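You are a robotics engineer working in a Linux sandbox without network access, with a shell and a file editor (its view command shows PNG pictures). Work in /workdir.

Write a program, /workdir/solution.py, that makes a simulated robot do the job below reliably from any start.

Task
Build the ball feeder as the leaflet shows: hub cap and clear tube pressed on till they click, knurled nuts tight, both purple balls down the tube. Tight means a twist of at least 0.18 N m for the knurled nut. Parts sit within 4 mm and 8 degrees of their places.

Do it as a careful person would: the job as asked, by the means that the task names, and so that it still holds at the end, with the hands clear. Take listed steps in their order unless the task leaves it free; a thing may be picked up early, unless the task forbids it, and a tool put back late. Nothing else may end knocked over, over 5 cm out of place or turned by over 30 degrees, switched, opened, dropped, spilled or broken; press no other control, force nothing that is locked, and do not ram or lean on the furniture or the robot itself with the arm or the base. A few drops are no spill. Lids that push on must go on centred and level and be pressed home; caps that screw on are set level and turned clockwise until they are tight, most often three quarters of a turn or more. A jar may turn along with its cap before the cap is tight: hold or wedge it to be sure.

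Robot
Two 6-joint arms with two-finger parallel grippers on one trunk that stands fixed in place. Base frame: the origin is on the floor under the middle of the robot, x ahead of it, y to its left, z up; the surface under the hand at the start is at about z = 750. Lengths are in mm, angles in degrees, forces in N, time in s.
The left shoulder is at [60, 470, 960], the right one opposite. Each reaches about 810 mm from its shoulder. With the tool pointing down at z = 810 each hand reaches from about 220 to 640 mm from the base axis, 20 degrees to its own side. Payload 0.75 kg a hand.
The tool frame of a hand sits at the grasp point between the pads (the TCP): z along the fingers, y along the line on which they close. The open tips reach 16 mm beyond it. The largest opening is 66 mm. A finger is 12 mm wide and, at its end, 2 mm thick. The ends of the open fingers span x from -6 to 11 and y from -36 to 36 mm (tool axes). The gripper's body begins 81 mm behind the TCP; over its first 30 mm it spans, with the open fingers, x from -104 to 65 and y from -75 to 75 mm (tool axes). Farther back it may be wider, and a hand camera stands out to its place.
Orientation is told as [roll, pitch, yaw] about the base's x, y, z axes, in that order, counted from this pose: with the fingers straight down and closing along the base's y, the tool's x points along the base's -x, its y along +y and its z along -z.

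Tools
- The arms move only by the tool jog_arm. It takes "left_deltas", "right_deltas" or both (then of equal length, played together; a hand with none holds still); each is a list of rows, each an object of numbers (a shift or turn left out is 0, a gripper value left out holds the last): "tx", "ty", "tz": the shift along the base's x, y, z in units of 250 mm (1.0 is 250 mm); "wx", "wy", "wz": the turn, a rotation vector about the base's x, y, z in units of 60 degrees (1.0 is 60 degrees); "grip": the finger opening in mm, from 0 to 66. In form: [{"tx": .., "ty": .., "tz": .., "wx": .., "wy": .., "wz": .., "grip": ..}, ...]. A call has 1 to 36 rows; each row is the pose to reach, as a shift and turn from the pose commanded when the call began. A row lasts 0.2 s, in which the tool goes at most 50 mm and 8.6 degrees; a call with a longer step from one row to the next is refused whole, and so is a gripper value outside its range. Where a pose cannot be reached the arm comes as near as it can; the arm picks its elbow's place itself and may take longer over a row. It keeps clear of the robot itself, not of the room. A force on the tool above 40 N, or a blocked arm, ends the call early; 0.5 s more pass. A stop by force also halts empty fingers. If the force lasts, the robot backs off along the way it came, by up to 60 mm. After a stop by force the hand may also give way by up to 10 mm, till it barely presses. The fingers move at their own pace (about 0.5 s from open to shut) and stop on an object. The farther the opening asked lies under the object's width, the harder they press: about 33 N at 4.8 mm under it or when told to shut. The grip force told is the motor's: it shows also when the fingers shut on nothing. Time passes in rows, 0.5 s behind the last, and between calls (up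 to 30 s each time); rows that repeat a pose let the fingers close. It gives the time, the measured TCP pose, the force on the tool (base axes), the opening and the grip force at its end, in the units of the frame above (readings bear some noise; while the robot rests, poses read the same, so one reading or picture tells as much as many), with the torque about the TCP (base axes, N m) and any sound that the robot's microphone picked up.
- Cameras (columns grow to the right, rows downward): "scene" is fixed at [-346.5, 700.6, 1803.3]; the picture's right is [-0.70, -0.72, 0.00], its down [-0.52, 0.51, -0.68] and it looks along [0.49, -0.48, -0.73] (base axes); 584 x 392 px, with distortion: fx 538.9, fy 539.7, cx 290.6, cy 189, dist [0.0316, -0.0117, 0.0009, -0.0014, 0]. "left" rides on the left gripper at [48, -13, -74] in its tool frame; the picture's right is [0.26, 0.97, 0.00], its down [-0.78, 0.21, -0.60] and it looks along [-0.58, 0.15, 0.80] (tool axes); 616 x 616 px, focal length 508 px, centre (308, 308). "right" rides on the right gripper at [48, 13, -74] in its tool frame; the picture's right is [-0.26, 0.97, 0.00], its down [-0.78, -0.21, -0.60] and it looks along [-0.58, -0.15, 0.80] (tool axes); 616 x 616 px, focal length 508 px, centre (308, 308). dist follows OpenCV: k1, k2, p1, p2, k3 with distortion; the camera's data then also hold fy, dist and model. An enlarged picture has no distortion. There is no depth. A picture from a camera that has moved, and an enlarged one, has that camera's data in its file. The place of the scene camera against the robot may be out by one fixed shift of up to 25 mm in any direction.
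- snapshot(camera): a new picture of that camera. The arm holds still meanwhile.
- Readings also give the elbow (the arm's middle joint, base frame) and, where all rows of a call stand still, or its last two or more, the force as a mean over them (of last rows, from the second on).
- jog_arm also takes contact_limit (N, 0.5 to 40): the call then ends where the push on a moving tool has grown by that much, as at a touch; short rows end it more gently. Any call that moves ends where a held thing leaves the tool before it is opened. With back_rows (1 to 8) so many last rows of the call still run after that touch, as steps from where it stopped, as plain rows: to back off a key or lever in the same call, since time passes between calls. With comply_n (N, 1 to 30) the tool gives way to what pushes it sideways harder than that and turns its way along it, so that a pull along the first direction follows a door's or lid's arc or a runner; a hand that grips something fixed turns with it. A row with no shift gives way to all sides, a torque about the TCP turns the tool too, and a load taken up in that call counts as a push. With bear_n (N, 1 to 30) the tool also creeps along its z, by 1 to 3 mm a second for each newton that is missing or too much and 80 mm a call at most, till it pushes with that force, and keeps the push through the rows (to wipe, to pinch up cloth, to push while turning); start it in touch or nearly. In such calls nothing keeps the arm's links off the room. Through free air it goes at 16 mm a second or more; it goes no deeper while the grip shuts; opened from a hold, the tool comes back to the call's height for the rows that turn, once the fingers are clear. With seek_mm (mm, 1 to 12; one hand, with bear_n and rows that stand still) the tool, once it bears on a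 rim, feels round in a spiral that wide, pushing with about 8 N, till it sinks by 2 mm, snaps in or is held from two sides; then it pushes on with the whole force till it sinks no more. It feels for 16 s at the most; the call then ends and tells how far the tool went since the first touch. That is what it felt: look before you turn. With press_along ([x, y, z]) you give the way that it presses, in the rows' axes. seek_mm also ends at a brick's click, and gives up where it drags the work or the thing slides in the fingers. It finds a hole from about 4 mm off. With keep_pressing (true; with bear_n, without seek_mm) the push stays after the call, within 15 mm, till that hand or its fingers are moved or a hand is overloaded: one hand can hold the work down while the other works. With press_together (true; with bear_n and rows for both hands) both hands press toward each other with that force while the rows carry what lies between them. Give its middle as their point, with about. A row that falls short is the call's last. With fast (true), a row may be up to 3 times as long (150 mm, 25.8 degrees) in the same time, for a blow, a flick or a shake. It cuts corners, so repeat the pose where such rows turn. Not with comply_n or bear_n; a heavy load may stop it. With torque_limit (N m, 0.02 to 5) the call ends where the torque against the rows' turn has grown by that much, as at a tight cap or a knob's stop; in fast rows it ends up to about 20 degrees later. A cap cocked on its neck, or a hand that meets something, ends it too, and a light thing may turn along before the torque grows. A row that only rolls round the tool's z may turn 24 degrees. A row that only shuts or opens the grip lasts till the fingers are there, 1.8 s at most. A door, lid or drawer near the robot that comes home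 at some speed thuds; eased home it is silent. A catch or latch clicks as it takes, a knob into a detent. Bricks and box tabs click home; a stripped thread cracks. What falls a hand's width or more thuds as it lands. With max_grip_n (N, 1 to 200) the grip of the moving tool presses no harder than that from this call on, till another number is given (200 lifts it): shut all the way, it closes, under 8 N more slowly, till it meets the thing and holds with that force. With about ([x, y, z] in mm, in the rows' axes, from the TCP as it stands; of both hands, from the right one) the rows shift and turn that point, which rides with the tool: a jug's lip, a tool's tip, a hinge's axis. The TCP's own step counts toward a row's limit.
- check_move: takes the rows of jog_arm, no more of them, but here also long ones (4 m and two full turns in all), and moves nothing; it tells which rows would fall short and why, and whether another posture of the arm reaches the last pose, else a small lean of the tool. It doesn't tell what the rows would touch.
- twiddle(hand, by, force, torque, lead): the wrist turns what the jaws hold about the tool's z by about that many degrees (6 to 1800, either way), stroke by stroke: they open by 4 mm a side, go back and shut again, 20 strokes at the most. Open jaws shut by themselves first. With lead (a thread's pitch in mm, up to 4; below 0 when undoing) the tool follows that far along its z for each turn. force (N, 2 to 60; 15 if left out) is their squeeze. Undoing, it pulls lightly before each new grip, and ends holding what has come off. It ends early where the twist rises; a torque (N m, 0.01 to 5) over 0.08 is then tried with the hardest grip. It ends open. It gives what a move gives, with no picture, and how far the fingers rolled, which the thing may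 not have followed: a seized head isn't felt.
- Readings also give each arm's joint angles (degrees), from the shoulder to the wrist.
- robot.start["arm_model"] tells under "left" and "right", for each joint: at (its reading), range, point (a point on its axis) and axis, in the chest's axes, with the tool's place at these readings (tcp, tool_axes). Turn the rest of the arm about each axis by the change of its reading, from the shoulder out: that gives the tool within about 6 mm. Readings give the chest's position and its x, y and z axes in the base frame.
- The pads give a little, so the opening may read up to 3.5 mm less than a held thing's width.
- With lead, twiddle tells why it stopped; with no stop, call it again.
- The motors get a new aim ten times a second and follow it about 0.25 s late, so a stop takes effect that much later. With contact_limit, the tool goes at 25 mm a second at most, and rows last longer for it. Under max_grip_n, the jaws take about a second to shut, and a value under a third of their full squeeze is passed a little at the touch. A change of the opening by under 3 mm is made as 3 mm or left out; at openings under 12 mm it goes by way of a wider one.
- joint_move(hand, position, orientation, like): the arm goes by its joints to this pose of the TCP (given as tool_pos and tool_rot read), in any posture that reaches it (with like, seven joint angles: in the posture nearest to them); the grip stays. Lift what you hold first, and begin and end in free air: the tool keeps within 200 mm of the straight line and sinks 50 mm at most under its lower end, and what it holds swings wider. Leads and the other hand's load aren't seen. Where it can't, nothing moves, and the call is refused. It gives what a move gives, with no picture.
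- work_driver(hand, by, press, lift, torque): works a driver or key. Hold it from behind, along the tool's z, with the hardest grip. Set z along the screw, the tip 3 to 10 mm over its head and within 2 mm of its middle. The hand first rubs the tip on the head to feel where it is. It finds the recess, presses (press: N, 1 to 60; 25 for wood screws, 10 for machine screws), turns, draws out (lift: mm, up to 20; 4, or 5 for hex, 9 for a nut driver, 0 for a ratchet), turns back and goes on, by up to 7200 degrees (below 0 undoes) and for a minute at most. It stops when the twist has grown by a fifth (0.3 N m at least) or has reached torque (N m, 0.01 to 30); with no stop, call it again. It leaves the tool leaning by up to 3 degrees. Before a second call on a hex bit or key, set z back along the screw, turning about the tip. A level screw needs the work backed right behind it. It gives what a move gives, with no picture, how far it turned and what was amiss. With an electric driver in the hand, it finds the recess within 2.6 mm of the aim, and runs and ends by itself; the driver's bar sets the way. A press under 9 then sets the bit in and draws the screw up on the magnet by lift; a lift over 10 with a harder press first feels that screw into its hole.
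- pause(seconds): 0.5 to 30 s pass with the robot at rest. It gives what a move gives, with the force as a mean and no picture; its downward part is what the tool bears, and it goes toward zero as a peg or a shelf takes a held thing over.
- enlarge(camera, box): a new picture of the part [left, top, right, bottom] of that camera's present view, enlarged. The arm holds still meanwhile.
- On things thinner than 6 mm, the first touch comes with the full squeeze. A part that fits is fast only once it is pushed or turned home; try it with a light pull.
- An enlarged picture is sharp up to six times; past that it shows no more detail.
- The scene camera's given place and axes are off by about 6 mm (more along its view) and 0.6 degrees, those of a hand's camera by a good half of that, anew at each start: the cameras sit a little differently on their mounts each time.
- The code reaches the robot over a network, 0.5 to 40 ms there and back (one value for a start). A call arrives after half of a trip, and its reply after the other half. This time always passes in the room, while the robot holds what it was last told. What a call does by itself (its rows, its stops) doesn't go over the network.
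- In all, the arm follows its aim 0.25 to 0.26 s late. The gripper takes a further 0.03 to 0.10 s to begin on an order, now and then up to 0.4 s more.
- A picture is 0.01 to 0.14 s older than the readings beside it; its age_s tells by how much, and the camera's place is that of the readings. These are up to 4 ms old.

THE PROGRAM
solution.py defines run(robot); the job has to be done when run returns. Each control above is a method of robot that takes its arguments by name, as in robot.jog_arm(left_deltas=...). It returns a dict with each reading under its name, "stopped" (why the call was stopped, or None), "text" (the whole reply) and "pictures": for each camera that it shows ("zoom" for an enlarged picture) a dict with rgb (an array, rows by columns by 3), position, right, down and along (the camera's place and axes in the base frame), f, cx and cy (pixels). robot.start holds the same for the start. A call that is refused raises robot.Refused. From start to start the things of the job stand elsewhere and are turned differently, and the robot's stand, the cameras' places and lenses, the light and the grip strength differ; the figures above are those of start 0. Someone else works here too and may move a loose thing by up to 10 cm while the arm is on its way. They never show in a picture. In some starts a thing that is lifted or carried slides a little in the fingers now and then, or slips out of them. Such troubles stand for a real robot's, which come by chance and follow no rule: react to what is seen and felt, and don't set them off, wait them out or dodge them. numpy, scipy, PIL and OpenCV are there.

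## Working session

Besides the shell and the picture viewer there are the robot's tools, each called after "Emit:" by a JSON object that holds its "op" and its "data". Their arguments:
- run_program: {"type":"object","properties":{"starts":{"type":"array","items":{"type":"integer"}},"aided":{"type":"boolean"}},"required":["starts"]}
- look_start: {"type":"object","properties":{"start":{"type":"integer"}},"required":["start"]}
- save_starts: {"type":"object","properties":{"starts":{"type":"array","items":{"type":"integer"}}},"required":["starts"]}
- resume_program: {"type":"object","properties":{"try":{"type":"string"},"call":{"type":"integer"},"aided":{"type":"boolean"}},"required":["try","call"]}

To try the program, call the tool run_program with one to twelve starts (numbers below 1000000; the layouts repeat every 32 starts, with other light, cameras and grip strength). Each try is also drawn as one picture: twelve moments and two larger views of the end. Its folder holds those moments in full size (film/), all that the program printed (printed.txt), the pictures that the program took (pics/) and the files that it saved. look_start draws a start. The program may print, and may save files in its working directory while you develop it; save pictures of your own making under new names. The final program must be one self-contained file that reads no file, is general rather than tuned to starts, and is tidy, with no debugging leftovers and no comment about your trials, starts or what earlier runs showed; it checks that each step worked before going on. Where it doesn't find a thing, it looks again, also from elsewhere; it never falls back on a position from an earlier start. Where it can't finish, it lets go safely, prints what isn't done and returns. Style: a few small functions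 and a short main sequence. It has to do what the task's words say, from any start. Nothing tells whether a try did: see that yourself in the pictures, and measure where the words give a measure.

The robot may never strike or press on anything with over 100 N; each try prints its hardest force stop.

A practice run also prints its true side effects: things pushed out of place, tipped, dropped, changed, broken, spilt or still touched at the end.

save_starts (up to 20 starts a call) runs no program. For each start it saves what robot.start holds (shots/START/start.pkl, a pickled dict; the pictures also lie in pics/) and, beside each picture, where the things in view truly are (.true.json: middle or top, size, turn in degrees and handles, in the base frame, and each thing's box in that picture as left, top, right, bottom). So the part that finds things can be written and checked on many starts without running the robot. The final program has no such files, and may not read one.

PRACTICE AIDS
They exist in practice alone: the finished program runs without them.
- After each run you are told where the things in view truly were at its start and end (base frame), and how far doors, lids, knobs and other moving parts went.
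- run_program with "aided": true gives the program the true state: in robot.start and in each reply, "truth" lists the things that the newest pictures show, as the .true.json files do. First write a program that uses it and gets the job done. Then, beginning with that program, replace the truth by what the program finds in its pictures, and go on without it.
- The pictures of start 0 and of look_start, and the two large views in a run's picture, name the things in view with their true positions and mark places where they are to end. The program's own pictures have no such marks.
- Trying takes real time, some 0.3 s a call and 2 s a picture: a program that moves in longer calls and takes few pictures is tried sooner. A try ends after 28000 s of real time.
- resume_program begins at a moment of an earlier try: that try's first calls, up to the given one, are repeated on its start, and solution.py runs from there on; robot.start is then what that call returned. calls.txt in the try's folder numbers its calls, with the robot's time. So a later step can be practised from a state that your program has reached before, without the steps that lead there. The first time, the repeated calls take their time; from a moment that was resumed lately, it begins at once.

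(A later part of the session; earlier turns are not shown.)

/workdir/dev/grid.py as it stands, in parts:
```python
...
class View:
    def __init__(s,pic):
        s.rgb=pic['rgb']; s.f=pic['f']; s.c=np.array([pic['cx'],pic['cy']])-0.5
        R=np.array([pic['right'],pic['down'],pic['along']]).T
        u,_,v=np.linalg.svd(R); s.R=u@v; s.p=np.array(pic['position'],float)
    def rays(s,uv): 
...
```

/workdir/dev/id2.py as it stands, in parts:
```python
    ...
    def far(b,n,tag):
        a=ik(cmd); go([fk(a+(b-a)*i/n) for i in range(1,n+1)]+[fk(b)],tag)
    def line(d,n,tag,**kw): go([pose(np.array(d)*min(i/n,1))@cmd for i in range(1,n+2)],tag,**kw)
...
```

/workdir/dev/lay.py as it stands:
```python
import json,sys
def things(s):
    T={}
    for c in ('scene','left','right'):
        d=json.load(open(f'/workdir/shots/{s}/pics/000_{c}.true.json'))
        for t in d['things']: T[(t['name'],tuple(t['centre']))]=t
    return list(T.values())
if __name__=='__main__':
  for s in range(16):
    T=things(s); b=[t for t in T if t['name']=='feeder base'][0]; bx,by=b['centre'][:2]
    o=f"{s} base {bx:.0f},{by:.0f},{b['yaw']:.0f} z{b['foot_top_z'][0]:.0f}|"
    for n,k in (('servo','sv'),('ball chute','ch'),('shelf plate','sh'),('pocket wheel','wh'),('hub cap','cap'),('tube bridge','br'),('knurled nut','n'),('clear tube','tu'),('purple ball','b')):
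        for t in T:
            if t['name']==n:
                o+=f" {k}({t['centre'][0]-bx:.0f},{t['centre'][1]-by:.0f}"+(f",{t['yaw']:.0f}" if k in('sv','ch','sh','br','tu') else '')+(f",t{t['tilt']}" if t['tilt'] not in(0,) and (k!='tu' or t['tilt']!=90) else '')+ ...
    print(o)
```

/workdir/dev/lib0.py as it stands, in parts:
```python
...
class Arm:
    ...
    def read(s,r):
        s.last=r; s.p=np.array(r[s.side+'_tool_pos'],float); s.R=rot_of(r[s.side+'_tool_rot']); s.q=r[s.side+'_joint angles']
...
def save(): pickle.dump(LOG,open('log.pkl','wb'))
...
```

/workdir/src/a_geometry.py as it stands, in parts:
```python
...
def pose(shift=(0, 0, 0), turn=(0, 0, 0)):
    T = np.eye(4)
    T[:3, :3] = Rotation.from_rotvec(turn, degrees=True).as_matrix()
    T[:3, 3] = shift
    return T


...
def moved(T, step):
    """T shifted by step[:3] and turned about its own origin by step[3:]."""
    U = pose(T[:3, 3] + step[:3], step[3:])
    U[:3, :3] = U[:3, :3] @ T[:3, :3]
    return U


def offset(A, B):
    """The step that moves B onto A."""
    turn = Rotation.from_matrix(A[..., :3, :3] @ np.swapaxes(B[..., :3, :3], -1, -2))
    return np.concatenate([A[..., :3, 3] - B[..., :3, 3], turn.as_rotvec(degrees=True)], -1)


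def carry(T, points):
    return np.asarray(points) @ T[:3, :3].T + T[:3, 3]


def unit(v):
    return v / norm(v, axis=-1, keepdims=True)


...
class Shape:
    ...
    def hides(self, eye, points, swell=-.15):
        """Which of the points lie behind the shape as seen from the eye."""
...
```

```bash
cd /workdir; cat > src/c_view.py <<'E'

# ---------------------------------------------------------------- pictures

MAT_COLOUR = np.log([60., 105., 88.])


def blur(image, sigma):
    return cv2.GaussianBlur(image.astype(np.float32), (0, 0), sigma)


def sample(image, uv):
    uv = uv.astype(np.float32)
    flat = uv.reshape(-1, uv.shape[-2], 2)
    values = cv2.remap(image, flat, None, cv2.INTER_LINEAR, borderMode=cv2.BORDER_REPLICATE)
    return values.reshape(uv.shape[:-1] + image.shape[2:])


class View:
    """One picture of a hand camera, the camera's pose T, and the shapes that ride in front of it."""

    def __init__(self, picture):
        self.rgb, self.f = np.asarray(picture["rgb"]), picture["f"]
        self.centre = np.array([picture["cx"], picture["cy"]]) - .5
        self.size = np.array(self.rgb.shape[1::-1])
        self.given = pose(picture["position"])
        axes = np.array([picture["right"], picture["down"], picture["along"]]).T
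        self.given[:3, :3] = Rotation.from_matrix(axes).as_matrix()
        self.T, self.fingers = np.eye(4), []
        r, g, b = cv2.split(blur(self.rgb, 2) + 3)
        self.mat = (g > 1.2 * r) & (g > 1.02 * b) & (b > .85 * r) & (g > 18)
        self.tones = blur(np.sqrt(self.rgb + 8.), .7)

    @property
    def eye(self):
        return self.T[:3, 3]

    def project(self, points):
        c = (points - self.eye) @ self.T[:3, :3]
        return c[..., :2] / np.maximum(c[..., 2:], 1) * self.f + self.centre

    def rays(self, uv):
        return np.c_[(uv - self.centre) / self.f, np.ones(len(uv))]

    def ground(self, uv, level=0):
        d = self.rays(uv) @ self.T[:3, :3].T
        return self.eye + d * (level - self.eye[2]) / np.minimum(d[:, 2:], -.01)

    def shows(self, points, others=()):
        """Which points are in the picture and not behind a finger or one of the other shapes."""
        uv = self.project(points)
        seen = ((uv > 4) & (uv < self.size - 5)).all(1)
        for shape, T in [(s, self.T @ T) for s, T in self.fingers] + list(others):
            back = inv(T)
            swell = .8 if shape in FINGERS.values() else -.15
            seen[seen] = ~shape.hides(carry(back, self.eye), carry(back, points[seen]), swell)
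        return seen

    def outline(self, shape, T, others=()):
        """Visible edge points, their pixels, their normals in the picture, and silhouette flags."""
        points, tangents, out = shape.outline(carry(inv(T), self.eye))
        points, tangents, out = carry(T, points), tangents @ T[:3, :3].T, out @ T[:3, :3].T
        seen = self.shows(points, others)
        points, tangents, out = points[seen], tangents[seen], out[seen]
        uv = self.project(points)
        normals = unit(self.project(points + .1 * tangents) - uv + 1e-9)[:, ::-1] * (-1, 1)
        normals[dot(self.project(points + out) - uv, normals) < 0] *= -1
        return points, uv, normals, out.any(1)

    def find_edges(self, uv, normals, width):
        """How far along each normal the best edge lies within the width, and how strong it is."""
        steps = np.arange(-width - 1, width + 1.1, .5)
        across = uv[:, None] + steps[:, None] * normals[:, None]
        along = normals[:, None, ::-1] * (1.5, -1.5)
        profile = sum(sample(self.tones, across + k * along) for k in (-1, 0, 1)) / 3
        slope, steps = norm(profile[:, 2:] - profile[:, :-2], axis=2), steps[2:-2]
        left, mid, right = slope[:, :-2], slope[:, 1:-1], slope[:, 2:]
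        peaks = mid * (mid >= right) * (mid > left)
        best = np.arange(len(uv)), np.argmax(peaks * np.exp(-(steps / width) ** 2), 1)
        bend = np.minimum(left[best] - 2 * mid[best] + right[best], -1e-6)
        return steps[best[1]] + np.clip(.25 * (left[best] - right[best]) / bend, -.5, .5), peaks[best]

    def grid_lines(self):
        """Points on the mat's lines, their normals, and the number of the piece of line each is on."""
        zoom = min(self.f / 500, 2) ** .7
        s = 1.1 * zoom
        x = np.arange(-int(4 * s), int(4 * s) + 1, dtype=np.float32)
        g0 = np.exp(-x * x / 2 / s ** 2)
        g0 /= g0.sum()
        g1, g2 = x * g0 / s ** 2, (x * x / s ** 2 - 1) * g0 / s ** 2
        g2 -= g0 * g2.sum()
        light = np.log(self.rgb.mean(2, dtype=np.float32) + 12)
        gx, gy, xx, yy, xy = (cv2.sepFilter2D(light, -1, a, b) for a, b in
                              ((g1, g0), (g0, g1), (g2, g0), (g0, g2), (g1, g1)))
        ridge = np.maximum(np.hypot((xx - yy) / 2, xy) - (xx + yy) / 2, 1e-6)
        a, b = blur((yy - xx) * ridge, 2.5 * zoom), blur(-2 * xy * ridge, 2.5 * zoom)
        angle = np.arctan2(b, a) / 2
        shift = (gx * np.cos(angle) + gy * np.sin(angle)) / ridge
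        on = (cv2.erode(self.mat.astype(np.uint8), np.ones((5, 5))) > 0) & (ridge * s * s > .02)
        on &= (np.abs(shift) < .6) & (np.hypot(a, b) > .6 * blur(ridge ** 2, 2.5 * zoom))
        on[:3] = on[-3:] = on[:, :3] = on[:, -3:] = False
        pieces = cv2.connectedComponents(on.astype(np.uint8))[1][on]
        normals = np.c_[np.cos(angle[on]), np.sin(angle[on])]
        uv = np.argwhere(on)[:, ::-1] + normals * shift[on][:, None]
        long = np.bincount(pieces)[pieces] >= 6
        return uv[long], normals[long], pieces[long]


def line_axes(view, T, uv, normals):
    """For each line point, the axis that stays constant along it, and whether it runs with the grid."""
    planes = unit(np.cross(view.rays(uv), np.c_[normals[:, ::-1] * (-1, 1), 0 * uv[:, 0]]))
    slant = np.abs(planes @ T[:3, :3].T)[:, :2]
    return slant.argmax(1), slant.min(1) < .07


def rough_camera(view, lines):
    """The camera's pose from the grid alone, up to whole grid steps, starting some degrees off."""
    uv, normals, pieces = lines
    rays, T = view.rays(uv), view.T.copy()
    numbers, counts = np.unique(pieces, return_counts=True)
    planes = np.array([np.linalg.svd(rays[pieces == n], full_matrices=False)[2][2] for n in numbers])
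    for scale in (.15, .1, .07, .05, .03, .02, .01, .01, .005):
        turned = planes @ T[:3, :3].T
        axes = np.eye(3)[np.abs(turned[:, :2]).argmin(1)]
        error, J = dot(turned, axes), np.cross(turned, axes)
        JW = J.T * np.minimum(counts, 40) ** 2 / (1 + (error / scale) ** 2) ** 2
        T = moved(T, np.r_[0, 0, 0, -np.degrees(np.linalg.solve(JW @ J + np.eye(3), JW @ error))])
    axis, straight = line_axes(view, T, uv, normals)
    d = rays @ T[:3, :3].T
    slope = -d[np.arange(len(d)), axis] / d[:, 2]
    weight = straight * (d[:, 2] / norm(d, axis=1)) ** 2
    heights = T[2, 3] + np.arange(-60, 60, .5)
    waves = np.array([np.exp(2j * np.pi / GRID * np.outer(heights, slope[axis == k])) @ weight[axis == k]
                      for k in (0, 1)])
    best = np.abs(waves).sum(0).argmax()
    phase = -np.angle(waves[:, best]) * GRID / 2 / np.pi
    T[:3, 3] = np.r_[phase + np.round((T[:2, 3] - phase) / GRID) * GRID, heights[best]]
    return T


def fix_camera(view, lines, guess, doubt):
    """The camera's pose on the grid near the guess, with its information matrix; None if unclear."""
    uv, normals, _ = lines
    axis, straight = line_axes(view, guess, uv, normals)
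    rays, axis, T = view.rays(uv[straight]), axis[straight], guess
    if len(rays) < 150:
        return None
    each, prior = np.arange(len(rays)), np.diag(np.repeat(doubt, 3) ** -2.)
    for scale in (4, 3, 2, 1.5, 1, .7, .5, .4):
        d = rays @ T[:3, :3].T
        reach = T[2, 3] / np.maximum(-d[:, 2], .05)
        error = (T[axis, 3] + reach * d[each, axis] + GRID / 2) % GRID - GRID / 2
        slope = np.eye(3)[axis]
        slope[:, 2] = d[each, axis] / np.maximum(-d[:, 2], .05)
        pixel = reach * norm(slope, axis=1) / view.f
        miss = error / np.maximum(1, 1.5 * pixel)
        J = np.c_[slope, np.radians(np.cross(d * reach[:, None], slope))]
        JW = J.T * np.minimum(pixel, .3 / pixel) / 6 / (1 + (miss / scale) ** 2) ** 2
        T = moved(T, -np.linalg.solve(JW @ J + prior, JW @ error + prior @ offset(T, guess)))
    return (T, JW @ J) if np.mean(np.abs(miss) < .7) > .65 else None


def fit(views, shape, guess, doubt, widths=(3, 2, 1.5, 1, .7), others=()):
    """Fits the shape's edges to the views. Gives the pose, and the share of its outline that was met.

    The six doubts say how far the pose may be off; the widths (mm) how far edges are sought.
    """
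    T, prior, met = guess, np.diag(np.array(doubt, float) ** -2), np.zeros(1)
    for width in widths:
        H, b, met = prior.copy(), -prior @ offset(T, guess), [np.zeros(1)]
        for view in views:
            points, uv, normals, silhouette = view.outline(shape, T, others)
            if len(points) < 5:
                continue
            depth = (points - view.eye) @ view.T[:3, 2]
            pixel = np.median(depth) / view.f
            span = np.clip(round(width / pixel), 2, 24)
            error, strength = view.find_edges(uv, normals, span)
            slope = np.c_[normals, -dot(normals, uv - view.centre) / view.f] @ view.T[:3, :3].T
            slope *= view.f / depth[:, None]
            J = np.c_[slope, np.radians(np.cross(points - T[:3, 3], slope))]
            weight = np.clip(strength / .35, 0, 1) ** 2 / (1 + (3 * error / span) ** 2) ** 2
            JW = J.T * weight * np.where(silhouette, 1, .5) / (1 + (.25 / pixel) ** 2)
            H, b = H + JW @ J, b + JW @ error
            met.append(((np.abs(error) < max(1, .35 / pixel)) & (strength > .15))[silhouette])
        T = moved(T, np.linalg.solve(H, b))
    return T, np.concatenate(met).mean()

E
cat > dev/t1.py <<'E'
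import time,pickle,sys,json
sys.path.insert(0,'dev')
exec(''.join(open(f'src/{n}.py').read() for n in('a_geometry','b_models','c_view')))
import lay
np.set_printoptions(precision=2,suppress=True,linewidth=200)
for s in range(16):
    st=pickle.load(open(f'shots/{s}/start.pkl','rb')); b=[t for t in lay.things(s) if t['name']=='feeder base'][0]['centre']
    for h in('left','right'):
        t=time.time(); v=View(st['pictures'][h]); v.T=pose((-b[0],-b[1],-757))@v.given; L=v.grid_lines()
        T=rough_camera(v,L); r=fix_camera(v,L,T,(10,2))
        print(s,h,len(L[0]),offset(T,v.T),r and (offset(r[0],T),np.sqrt(np.diag(inv(r[1])))),round(time.time()-t,2))
E
python3 dev/t1.py
```

```text
0 left 3146 [ 4.9   3.49  3.    1.54  0.47 -0.71] (array([ 1.02,  1.23,  0.59, -0.19,  0.17, -0.03]), array([2.49, 2.26, 1.53, 0.36, 0.39, 0.1 ])) 0.07
0 right 3575 [ 1.73 -9.07  1.    2.43  2.4   1.23] (array([ 3.38,  0.88,  0.44, -0.14,  0.55, -0.05]), array([2.66, 2.13, 0.91, 0.34, 0.45, 0.09])) 0.05
1 left 4615 [-2.31  1.53 -0.5   0.83  0.81  0.4 ] (array([ 0.11,  0.01, -0.25,  0.02,  0.01, -0.01]), array([0.93, 0.83, 0.59, 0.15, 0.18, 0.06])) 0.06
1 right 764 [ 6.57 -2.21 -1.5  -2.72 -0.91 -0.21] (array([-2.98,  1.93, -0.06, -0.29, -0.42, -0.02]), array([16.42, 13.16,  7.92,  1.9 ,  2.56,  0.45])) 0.03
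2 left 3754 [  6.62   0.65 -10.5    2.13  -0.4   -0.64] (array([-0.77,  0.6 , -0.04, -0.11, -0.16, -0.03]), array([1.56, 0.89, 0.6 , 0.16, 0.31, 0.06])) 0.05
2 right 2752 [ 2.46 -0.99 -2.5   2.05  1.91 -1.17] (array([ 0.22, -0.42, -0.02,  0.07,  0.03,  0.01]), array([3.26, 2.13, 1.3 , 0.33, 0.55, 0.1 ])) 0.04
3 left 4646 [ 5.68  1.13  1.   -0.06  1.78  0.71] (array([ 0.2 , -0.39,  0.02,  0.08,  0.03,  0.02]), array([1.32, 0.91, 0.57, 0.15, 0.26, 0.06])) 0.06
3 right 3711 [-4.42  5.86 -9.5  -1.07 -4.68  3.76] (array([-0.15, -0.64,  0.08,  0.1 , -0.03,  0.02]), array([2.44, 1.58, 0.91, 0.25, 0.45, 0.09])) 0.05
4 left 4894 [ 2.61  0.03 -2.5  -2.78  0.46  3.12] (array([-0.09, -0.19, -0.05,  0.03, -0.02, -0.01]), array([1.15, 0.86, 0.48, 0.13, 0.19, 0.05])) 0.07
4 right 2620 [-1.41  3.72 -9.5  -1.76 -2.77  0.67] (array([ 1.25, -1.39,  0.51,  0.22,  0.22,  0.05]), array([2.94, 2.28, 1.52, 0.35, 0.52, 0.12])) 0.05
5 left 4946 [ 0.05  2.33  7.   -3.49  1.65  2.07] (array([ 0.5 , -0.41, -0.13,  0.07,  0.07,  0.02]), array([1.14, 1.1 , 0.52, 0.16, 0.19, 0.05])) 0.06
5 right 2554 [ 8.02 -7.63 -8.5  -2.25  0.21  1.98] (array([-0.21,  0.52, -0.04, -0.09, -0.04,  0.01]), array([3.71, 2.38, 1.77, 0.38, 0.66, 0.11])) 0.05
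6 left 3280 [-7.44 -7.4   0.5   1.31 -4.53 -3.75] (array([ 0.87, -0.8 ,  0.18,  0.12,  0.12,  0.02]), array([2.15, 1.49, 1.13, 0.19, 0.35, 0.08])) 0.05
6 right 5699 [-1.5  -0.29 -1.    0.18  0.89  0.4 ] (array([-0.19, -1.02, -0.07,  0.17, -0.04,  0.05]), array([1.02, 0.9 , 0.5 , 0.15, 0.2 , 0.06])) 0.07
7 left 5324 [-4.48  4.33 -0.5  -0.7   0.16 -3.03] (array([-0.66, -0.1 , -0.46,  0.03, -0.14, -0.02]), array([0.98, 0.8 , 0.47, 0.14, 0.19, 0.06])) 0.06
7 right 1190 [ 9.32  2.3   2.   -3.75 -1.83  2.9 ] (array([ 2.42, -2.09,  0.29,  0.27,  0.34,  0.15]), array([9.64, 4.81, 3.09, 0.66, 1.44, 0.17])) 0.04
8 left 1208 [  8.79  -0.63 -10.5    2.82  -1.7    0.47] (array([-2.33,  1.66, -0.5 , -0.27, -0.4 , -0.08]), array([2.99, 5.81, 1.15, 0.93, 0.51, 0.24])) 0.04
8 right 2665 [-3.08  1.22  5.    1.36  1.17 -1.3 ] (array([ 0.71,  0.77, -0.34, -0.12,  0.09, -0.03]), array([2.54, 2.06, 1.13, 0.31, 0.4 , 0.09])) 0.04
9 left 3127 [ 0.74  6.29 -2.   -2.02  0.63 -0.21] (array([ 0.16, -1.43, -0.64,  0.22,  0.  ,  0.03]), array([2.33, 2.03, 1.31, 0.3 , 0.35, 0.09])) 0.05
9 right 2736 [-4.35  5.2   3.    0.56 -0.52 -1.34] (array([ 1.82,  0.94,  0.13, -0.14,  0.3 , -0.07]), array([2.21, 1.71, 0.99, 0.29, 0.39, 0.09])) 0.05
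10 left 3946 [-1.88 -1.78  1.5  -2.46  1.33  0.01] (array([-1.59,  0.36, -1.08, -0.06, -0.31, -0.01]), array([1.07, 1.19, 0.74, 0.17, 0.2 , 0.07])) 0.05
10 right 3248 [ 2.22 -1.22  2.5   4.11  0.69 -3.35] (array([-0.66, -0.25, -0.11,  0.04, -0.11, -0.01]), array([1.9 , 1.96, 1.37, 0.31, 0.35, 0.11])) 0.05
11 left 3147 [-2.24 -8.14  3.5  -1.44 -1.15  1.31] (array([ 0.28, -0.58, -0.02,  0.09,  0.05, -0.  ]), array([2.27, 1.09, 0.79, 0.15, 0.38, 0.07])) 0.05
11 right 1913 [-3.25  3.48 -0.5   1.64  0.16 -5.42] (array([-0.94,  1.15,  0.05, -0.15, -0.12, -0.04]), array([5.63, 3.78, 2.42, 0.48, 0.79, 0.14])) 0.04
12 left 2740 [-1.38 -5.58 -8.    0.03 -2.87  3.85] (array([ 0.51,  2.33,  1.2 , -0.37,  0.11, -0.05]), array([2.22, 2.31, 1.19, 0.35, 0.35, 0.11])) 0.04
12 right 2734 [ 4.54 -0.63 -3.   -0.04  0.71  1.07] (array([ 0.03, -0.59,  0.35,  0.11,  0.01,  0.01]), array([2.31, 1.82, 1.08, 0.3 , 0.38, 0.09])) 0.05
13 left 4091 [ 2.06  7.69 -3.5   2.5  -1.16 -4.76] (array([ 1.25, -0.55, -0.02,  0.11,  0.23,  0.  ]), array([1.74, 1.35, 1.14, 0.26, 0.36, 0.08])) 0.05
13 right 3179 [ 5.01 -4.78  5.    0.24  1.91 -3.11] (array([-2.46,  1.99, -0.74, -0.28, -0.35,  0.  ]), array([2.46, 2.09, 0.92, 0.28, 0.35, 0.08])) 0.05
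14 left 3211 [ 1.18  6.97  0.5  -2.41  2.36  0.68] (array([ 1.71, -0.64,  0.34,  0.11,  0.32,  0.05]), array([1.79, 1.87, 1.02, 0.36, 0.34, 0.1 ])) 0.05
14 right 134 [-4.41 -8.91 15.    0.28  2.18 -3.98] None 0.03
15 left 5093 [-4.35  1.65  6.5  -2.46  1.99  1.21] (array([-0.75, -0.4 , -0.23,  0.08, -0.14, -0.  ]), array([0.88, 0.72, 0.44, 0.12, 0.17, 0.05])) 0.07
15 right 2875 [ 3.74  0.9   4.5   0.72  1.88 -1.72] (array([ 0.69, -1.34,  0.09,  0.18,  0.09,  0.04]), array([4.65, 3.84, 1.6 , 0.51, 0.66, 0.12])) 0.05
```

```bash
cd /workdir; sed -i 's|JW = J.T \* np.minimum(pixel, .3 / pixel) / 6 /|JW = J.T * np.minimum(pixel, .3 / pixel) /|' src/c_view.py
cat > dev/t2.py <<'E'
import time,pickle,sys,json
sys.path.insert(0,'dev')
exec(''.join(open(f'src/{n}.py').read() for n in('a_geometry','b_models','c_view')))
import lay
from PIL import Image,ImageDraw
np.set_printoptions(precision=2,suppress=True,linewidth=200)
SH={'servo':SERVO,'ball chute':CHUTE,'shelf plate':SHELF,'pocket wheel':WHEEL,'hub cap':CAP,'tube bridge':BRIDGE,'knurled nut':NUT,'clear tube':TUBE,'purple ball':BALL}
def truth(s):
    TT=lay.things(s); b=[t for t in TT if t['name']=='feeder base'][0]['centre']; o=[]
    for t in TT:
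        if t['name'] in SH:
            sh=SH[t['name']]; T=pose(np.array(t['centre'])-(b[0],b[1],757),(0,0,t['yaw']))
            if t['name']=='clear tube': T=T@pose(turn=(0,90,0))
            elif t['tilt']>2 and t['name']!='purple ball': continue
            o.append((t['name'],sh,T@pose(-sh.middle)))
    return b,o
if __name__=='__main__':
  C={}; 
  for s in range(16):
    st=pickle.load(open(f'shots/{s}/start.pkl','rb')); b,things=truth(s); things.append(('base',BASE,np.eye(4)))
    for h in('left','right'):
        v=View(st['pictures'][h]); v.T=pose((-b[0],-b[1],-757))@v.given; L=v.grid_lines()
        v.fingers=[(FINGERS[k],inv(v.given)@pose(st[h+'_tool_pos'])@pose(turn=st[h+'_tool_rot'])@np.diag([-1,1,-1,1])@pose((0,33*k,0))) for k in(-1,1)]
        r=fix_camera(v,L,rough_camera(v,L),(10,2))
        if not r: continue
        best=[]
        for i in range(-2,3):
            for j in range(-2,3):
                v.T=pose((20*i,20*j,0))@r[0]; best.append((sum(fit([v],sh,T,[1,1,.3,.1,.1,1],(2,1))[1] for n,sh,T in things),i,j))
        q,i,j=max(best); v.T=pose((20*i,20*j,0))@r[0]
        im=np.log(blur(v.rgb,1)+4); ref=np.median(im[v.mat],0); im=im-ref+MAT_COLOUR; o=f'{s}{h[0]} {i} {j} {np.exp(ref).round()}'
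        uv=np.argwhere(np.ones((154,154)))[:,::-1]*4.+2; far=v.ground(uv,-1); free=v.shows(far); rest=free.copy()
        for n,sh,T in things:
            U,q=fit([v],sh,T,[1.5,1.5,.5,.3,.3,2]); m=free&sh.hides(carry(inv(U),v.eye),carry(inv(U),far),-.8); rest&=~sh.hides(carry(inv(U),v.eye),carry(inv(U),far),3)
            if m.sum()>10: o+=f' {n.split()[-1]} {q:.2f}{offset(U,T)[:2].round(1)}'; C.setdefault(n,[]).append(sample(im,uv[m]))
        onmat=((far[:,:2]>MAT[0]+5)&(far[:,:2]<MAT[1]-5)).all(1); C.setdefault('mat',[]).append(sample(im,uv[rest&onmat&(far[:,1]<200)]))
        m=rest&(far[:,0]>-190)&(far[:,0]<100)&(np.abs(far[:,1])>350)&(np.abs(far[:,1])<450)
        if m.any(): C.setdefault('table',[]).append(sample(im,uv[m]))
        print(o)
  pickle.dump(C,open('tmp/col.pkl','wb'))
  im=Image.new('RGB',(1600,1200),'white'); d=ImageDraw.Draw(im)
  for k,(n,c) in enumerate(C.items()):
    c=np.vstack(c); c=c[np.random.permutation(len(c))[:4000]]; x0,y0=k%4*400+160,k//4*400+160
    for t in np.arange(-1,2.1,.5): d.line([x0+t*110,y0-160,x0+t*110,y0+235],fill=(200,200,200) if t else 0); d.line([x0-160,y0+(t-0)*110,x0+235,y0+t*110],fill=(200,200,200) if t else 0)
    d.text((x0-150,y0-150),n,fill=0)
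    for p in c:
        x,y=x0+(p[0]-p[1])*110,y0-(p[2]-p[1])*110; d.ellipse([x-1,y-1,x+1,y+1],fill=tuple(np.exp(p).clip(0,220).astype(int)))
    print(n,np.percentile(np.c_[c[:,0]-c[:,1],c[:,2]-c[:,1],c.max(1)-MAT_COLOUR[1]],[5,25,50,75,95],axis=0).T.round(2).tolist())
  im.save('tmp/a.png')
E
time python3 dev/t2.py
```

```text
0l 0 0 [ 66. 108.  91.] wheel 0.89[ 0.  -0.2] tube 0.19[-0.2  0.5] base 0.89[ 0.4 -0.3]
0r 0 0 [ 76. 124. 108.] plate 0.99[0.2 0.1] nut 0.91[0.4 0.7] cap 0.85[0.1 0.2] base 0.71[0.2 0.2]
1l 0 0 [56. 82. 64.] servo 0.89[0.2 0.5] chute 0.96[-0.1  0.1] ball 0.54[0.4 0.3] base 0.80[ 1.4 -0.6]
1r 0 0 [ 68. 102.  83.] plate 0.99[0.1 0.1] bridge 0.98[0.3 0.2]
2l 0 0 [ 73. 103.  78.] servo 0.93[0.1 0.6] chute 0.99[0.1 0.2] wheel 0.81[-0.  0.] ball 0.96[0.1 0.2] nut 0.93[-0.3  0.5] base 0.80[0.3 0. ]
2r 0 0 [ 79. 115.  88.] plate 1.00[0.2 0. ] tube 0.28[-1.  -0.9] base 0.98[-0.   2.5]
3l 0 0 [60. 94. 78.] servo 0.92[0.3 0.2] chute 0.98[-0.   0.1] wheel 0.99[0.2 0.1] ball 0.95[0.4 0.3] ball 0.91[0.1 0.2] cap 0.96[0.3 0.2] tube 0.37[-0.2  0.6] base 0.87[0.5 0.1]
3r 0 0 [60. 94. 75.] plate 1.00[0.3 0.1] bridge 0.95[ 0.5 -0.3] base 0.62[0.3 0.2]
4l 0 0 [ 71. 113.  96.] chute 0.93[0.1 0.2] ball 0.85[0.7 0.1] tube 0.37[0.3 0.3] base 0.72[0.2 0. ]
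4r 0 1 [59. 93. 79.] plate 0.79[0.1 0.4] nut 0.18[-0.1 -0.1] tube 0.25[ 0.2 -0. ] base 0.74[0.  0.5]
5l 0 0 [ 82. 127.  98.] servo 0.79[0.4 0.3] chute 0.82[0.1 0.1] bridge 0.67[ 0.6 -0.6] ball 0.84[0.1 0.4] ball 0.51[0.7 0.3] base 0.83[0.3 0.1]
5r 0 0 [ 63. 106.  90.] chute 0.97[0.1 0.1] plate 1.00[0.1 0. ] bridge 0.88[ 0.7 -0.2] nut 0.95[0.3 0.3] nut 0.83[0.4 0.6] tube 0.18[0.9 0.7]
6l 0 0 [ 92. 143. 117.] servo 0.82[-0.   0.2] chute 0.98[0.3 0.3] wheel 0.95[-0.3 -0.1] ball 0.98[0.2 0. ] nut 0.92[ 0.4 -0.1] tube 0.33[-0.  -0.5] base 0.71[0. 0.]
6r 0 0 [ 85. 131. 105.] plate 1.00[-0.1  0.2] bridge 0.95[ 0.9 -0.5] nut 0.68[0.2 0.7] base 0.91[0.8 0.8]
7l 0 0 [ 70. 115.  98.] servo 0.77[0.1 0.1] wheel 0.98[-0.  -0.1] ball 0.93[0.4 0.2] tube 0.29[-0.2  0.1] base 0.72[ 1.  -0.2]
7r -1 0 [48. 75. 65.] plate 0.99[0.1 0.1]
8l 0 0 [60. 91. 74.] servo 0.83[-0.   0.2] wheel 0.94[ 0.2 -0.1] ball 0.98[0.1 0.1] ball 0.98[0.2 0.2] base 0.83[-0.   0.2]
8r 0 0 [55. 85. 70.] plate 1.00[0.  0.2] bridge 0.96[ 0.4 -0.3] base 0.93[0.4 0.8]
9l 0 0 [ 72. 112.  94.] servo 0.76[-0.2 -0.1] chute 0.99[-0.1 -0. ] ball 0.87[0.2 0.4] tube 0.28[-0.2  0.1] base 0.86[ 0.6 -0.4]
9r 0 0 [59. 92. 80.] plate 0.99[0.1 0.1] bridge 0.89[ 0.3 -0.4] base 0.78[0.4 0.5]
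10l 0 0 [ 77. 111.  88.] servo 0.69[0.4 0.1] chute 0.92[ 0.1 -0.2] wheel 0.95[-0.6 -0.4] ball 0.88[ 0.2 -0. ] ball 0.82[ 0.7 -0.1] base 0.73[ 0.7 -0.4]
10r 0 0 [ 82. 124. 101.] plate 0.99[ 0.2 -0.4] bridge 0.93[0.4 0.2] nut 0.82[0.3 0.7] nut 0.77[0.5 0.4]
11l 0 0 [53. 84. 68.] wheel 0.99[0.2 0.1] ball 0.97[0.4 0.2] cap 0.85[0.2 0.1] base 0.90[ 0.2 -0.1]
11r 0 0 [52. 81. 66.] plate 0.99[0.2 0.1] bridge 0.99[0.2 0.3] nut 0.86[0.2 0.2] base 0.60[1.7 1.4]
12l 0 0 [47. 72. 60.] wheel 0.99[-0.2 -0.3] ball 0.98[0.1 0.1] ball 0.93[0.3 0.1] cap 0.90[ 0.1 -0.2] base 0.92[ 0.4 -0.1]
12r 0 0 [40. 61. 50.] plate 0.99[ 0.2 -0.3] bridge 0.76[ 0.4 -0.6] base 0.87[0.3 0.1]
13l 0 0 [43. 71. 58.] servo 0.81[0.6 0.2] chute 0.97[ 0.1 -0.6] wheel 0.98[-0.3 -0.3] base 0.86[ 1.2 -0.3]
13r 0 0 [42. 64. 47.] plate 0.90[-0.3  0.3] bridge 0.91[ 0.4 -0.1] nut 0.96[0.4 1. ] nut 0.77[0.3 0.3] base 0.92[0.8 0.9]
14l 0 0 [62. 90. 72.] servo 0.77[0.6 0.2] wheel 0.95[0.2 0.2] base 0.93[ 0.4 -0.2]
15l 0 0 [62. 98. 86.] servo 0.68[ 0.3 -0. ] chute 0.92[-0.1 -0.2] wheel 0.85[ 0.4 -0.2] nut 0.73[0.3 0.1] base 0.78[ 1.4 -0.5]
15r 0 0 [ 83. 133. 115.] plate 0.96[ 0.1 -0.2] nut 0.78[0.5 0.5] tube 0.26[-0.4  0.1] base 0.53[0.6 0.4]
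pocket wheel [[-0.07, 0.05, 0.07, 0.09, 0.14], [-1.65, -1.44, -1.36, -1.28, -0.8], [-0.91, 0.45, 0.63, 0.71, 0.8]]
clear tube [[-0.58, -0.54, -0.23, -0.2, -0.18], [-0.2, -0.17, -0.05, -0.01, -0.0], [-0.25, 0.05, 0.26, 0.44, 0.53]]
base [[-0.13, 0.01, 0.04, 0.07, 0.09], [-0.38, -0.34, -0.31, -0.27, 0.02], [-0.68, -0.02, 0.48, 0.61, 0.73]]
mat [[-0.6, -0.58, -0.56, -0.53, -0.46], [-0.21, -0.18, -0.18, -0.17, -0.14], [-0.75, -0.12, 0.01, 0.08, 0.22]]
table [[0.01, 0.25, 0.32, 0.36, 0.39], [-1.44, -1.25, -1.12, -0.97, -0.22], [0.18, 0.52, 0.58, 0.67, 0.88]]
shelf plate [[-0.19, -0.13, -0.11, -0.1, -0.07], [-0.04, -0.04, -0.03, -0.01, 0.04], [0.66, 0.73, 0.84, 0.95, 1.09]]
knurled nut [[-0.54, 0.11, 0.14, 0.17, 0.21], [-1.41, -1.23, -1.15, -1.01, -0.17], [-0.84, -0.44, -0.33, -0.16, 0.03]]
hub cap [[0.58, 0.84, 0.93, 0.96, 1.0], [-0.16, -0.15, -0.13, -0.11, -0.05], [0.3, 0.49, 0.54, 0.61, 0.76]]
servo [[-0.44, -0.18, -0.13, -0.1, 0.12], [-1.06, -0.05, 0.01, 0.03, 0.38], [-1.22, -0.84, -0.65, -0.28, 0.7]]
ball chute [[0.73, 0.86, 0.93, 1.03, 1.17], [-0.21, -0.16, -0.14, -0.12, -0.09], [-0.43, -0.07, 0.27, 0.46, 0.57]]
purple ball [[0.14, 0.24, 0.28, 0.31, 0.35], [0.51, 0.64, 0.72, 0.76, 0.8], [-0.37, 0.01, 0.39, 0.59, 0.77]]
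tube bridge [[-0.74, -0.7, -0.66, -0.62, -0.51], [0.08, 0.51, 0.53, 0.55, 0.6], [-0.5, 0.37, 0.56, 0.64, 0.74]]
real	0m26.997s
user	0m37.922s
sys	0m1.026s
```

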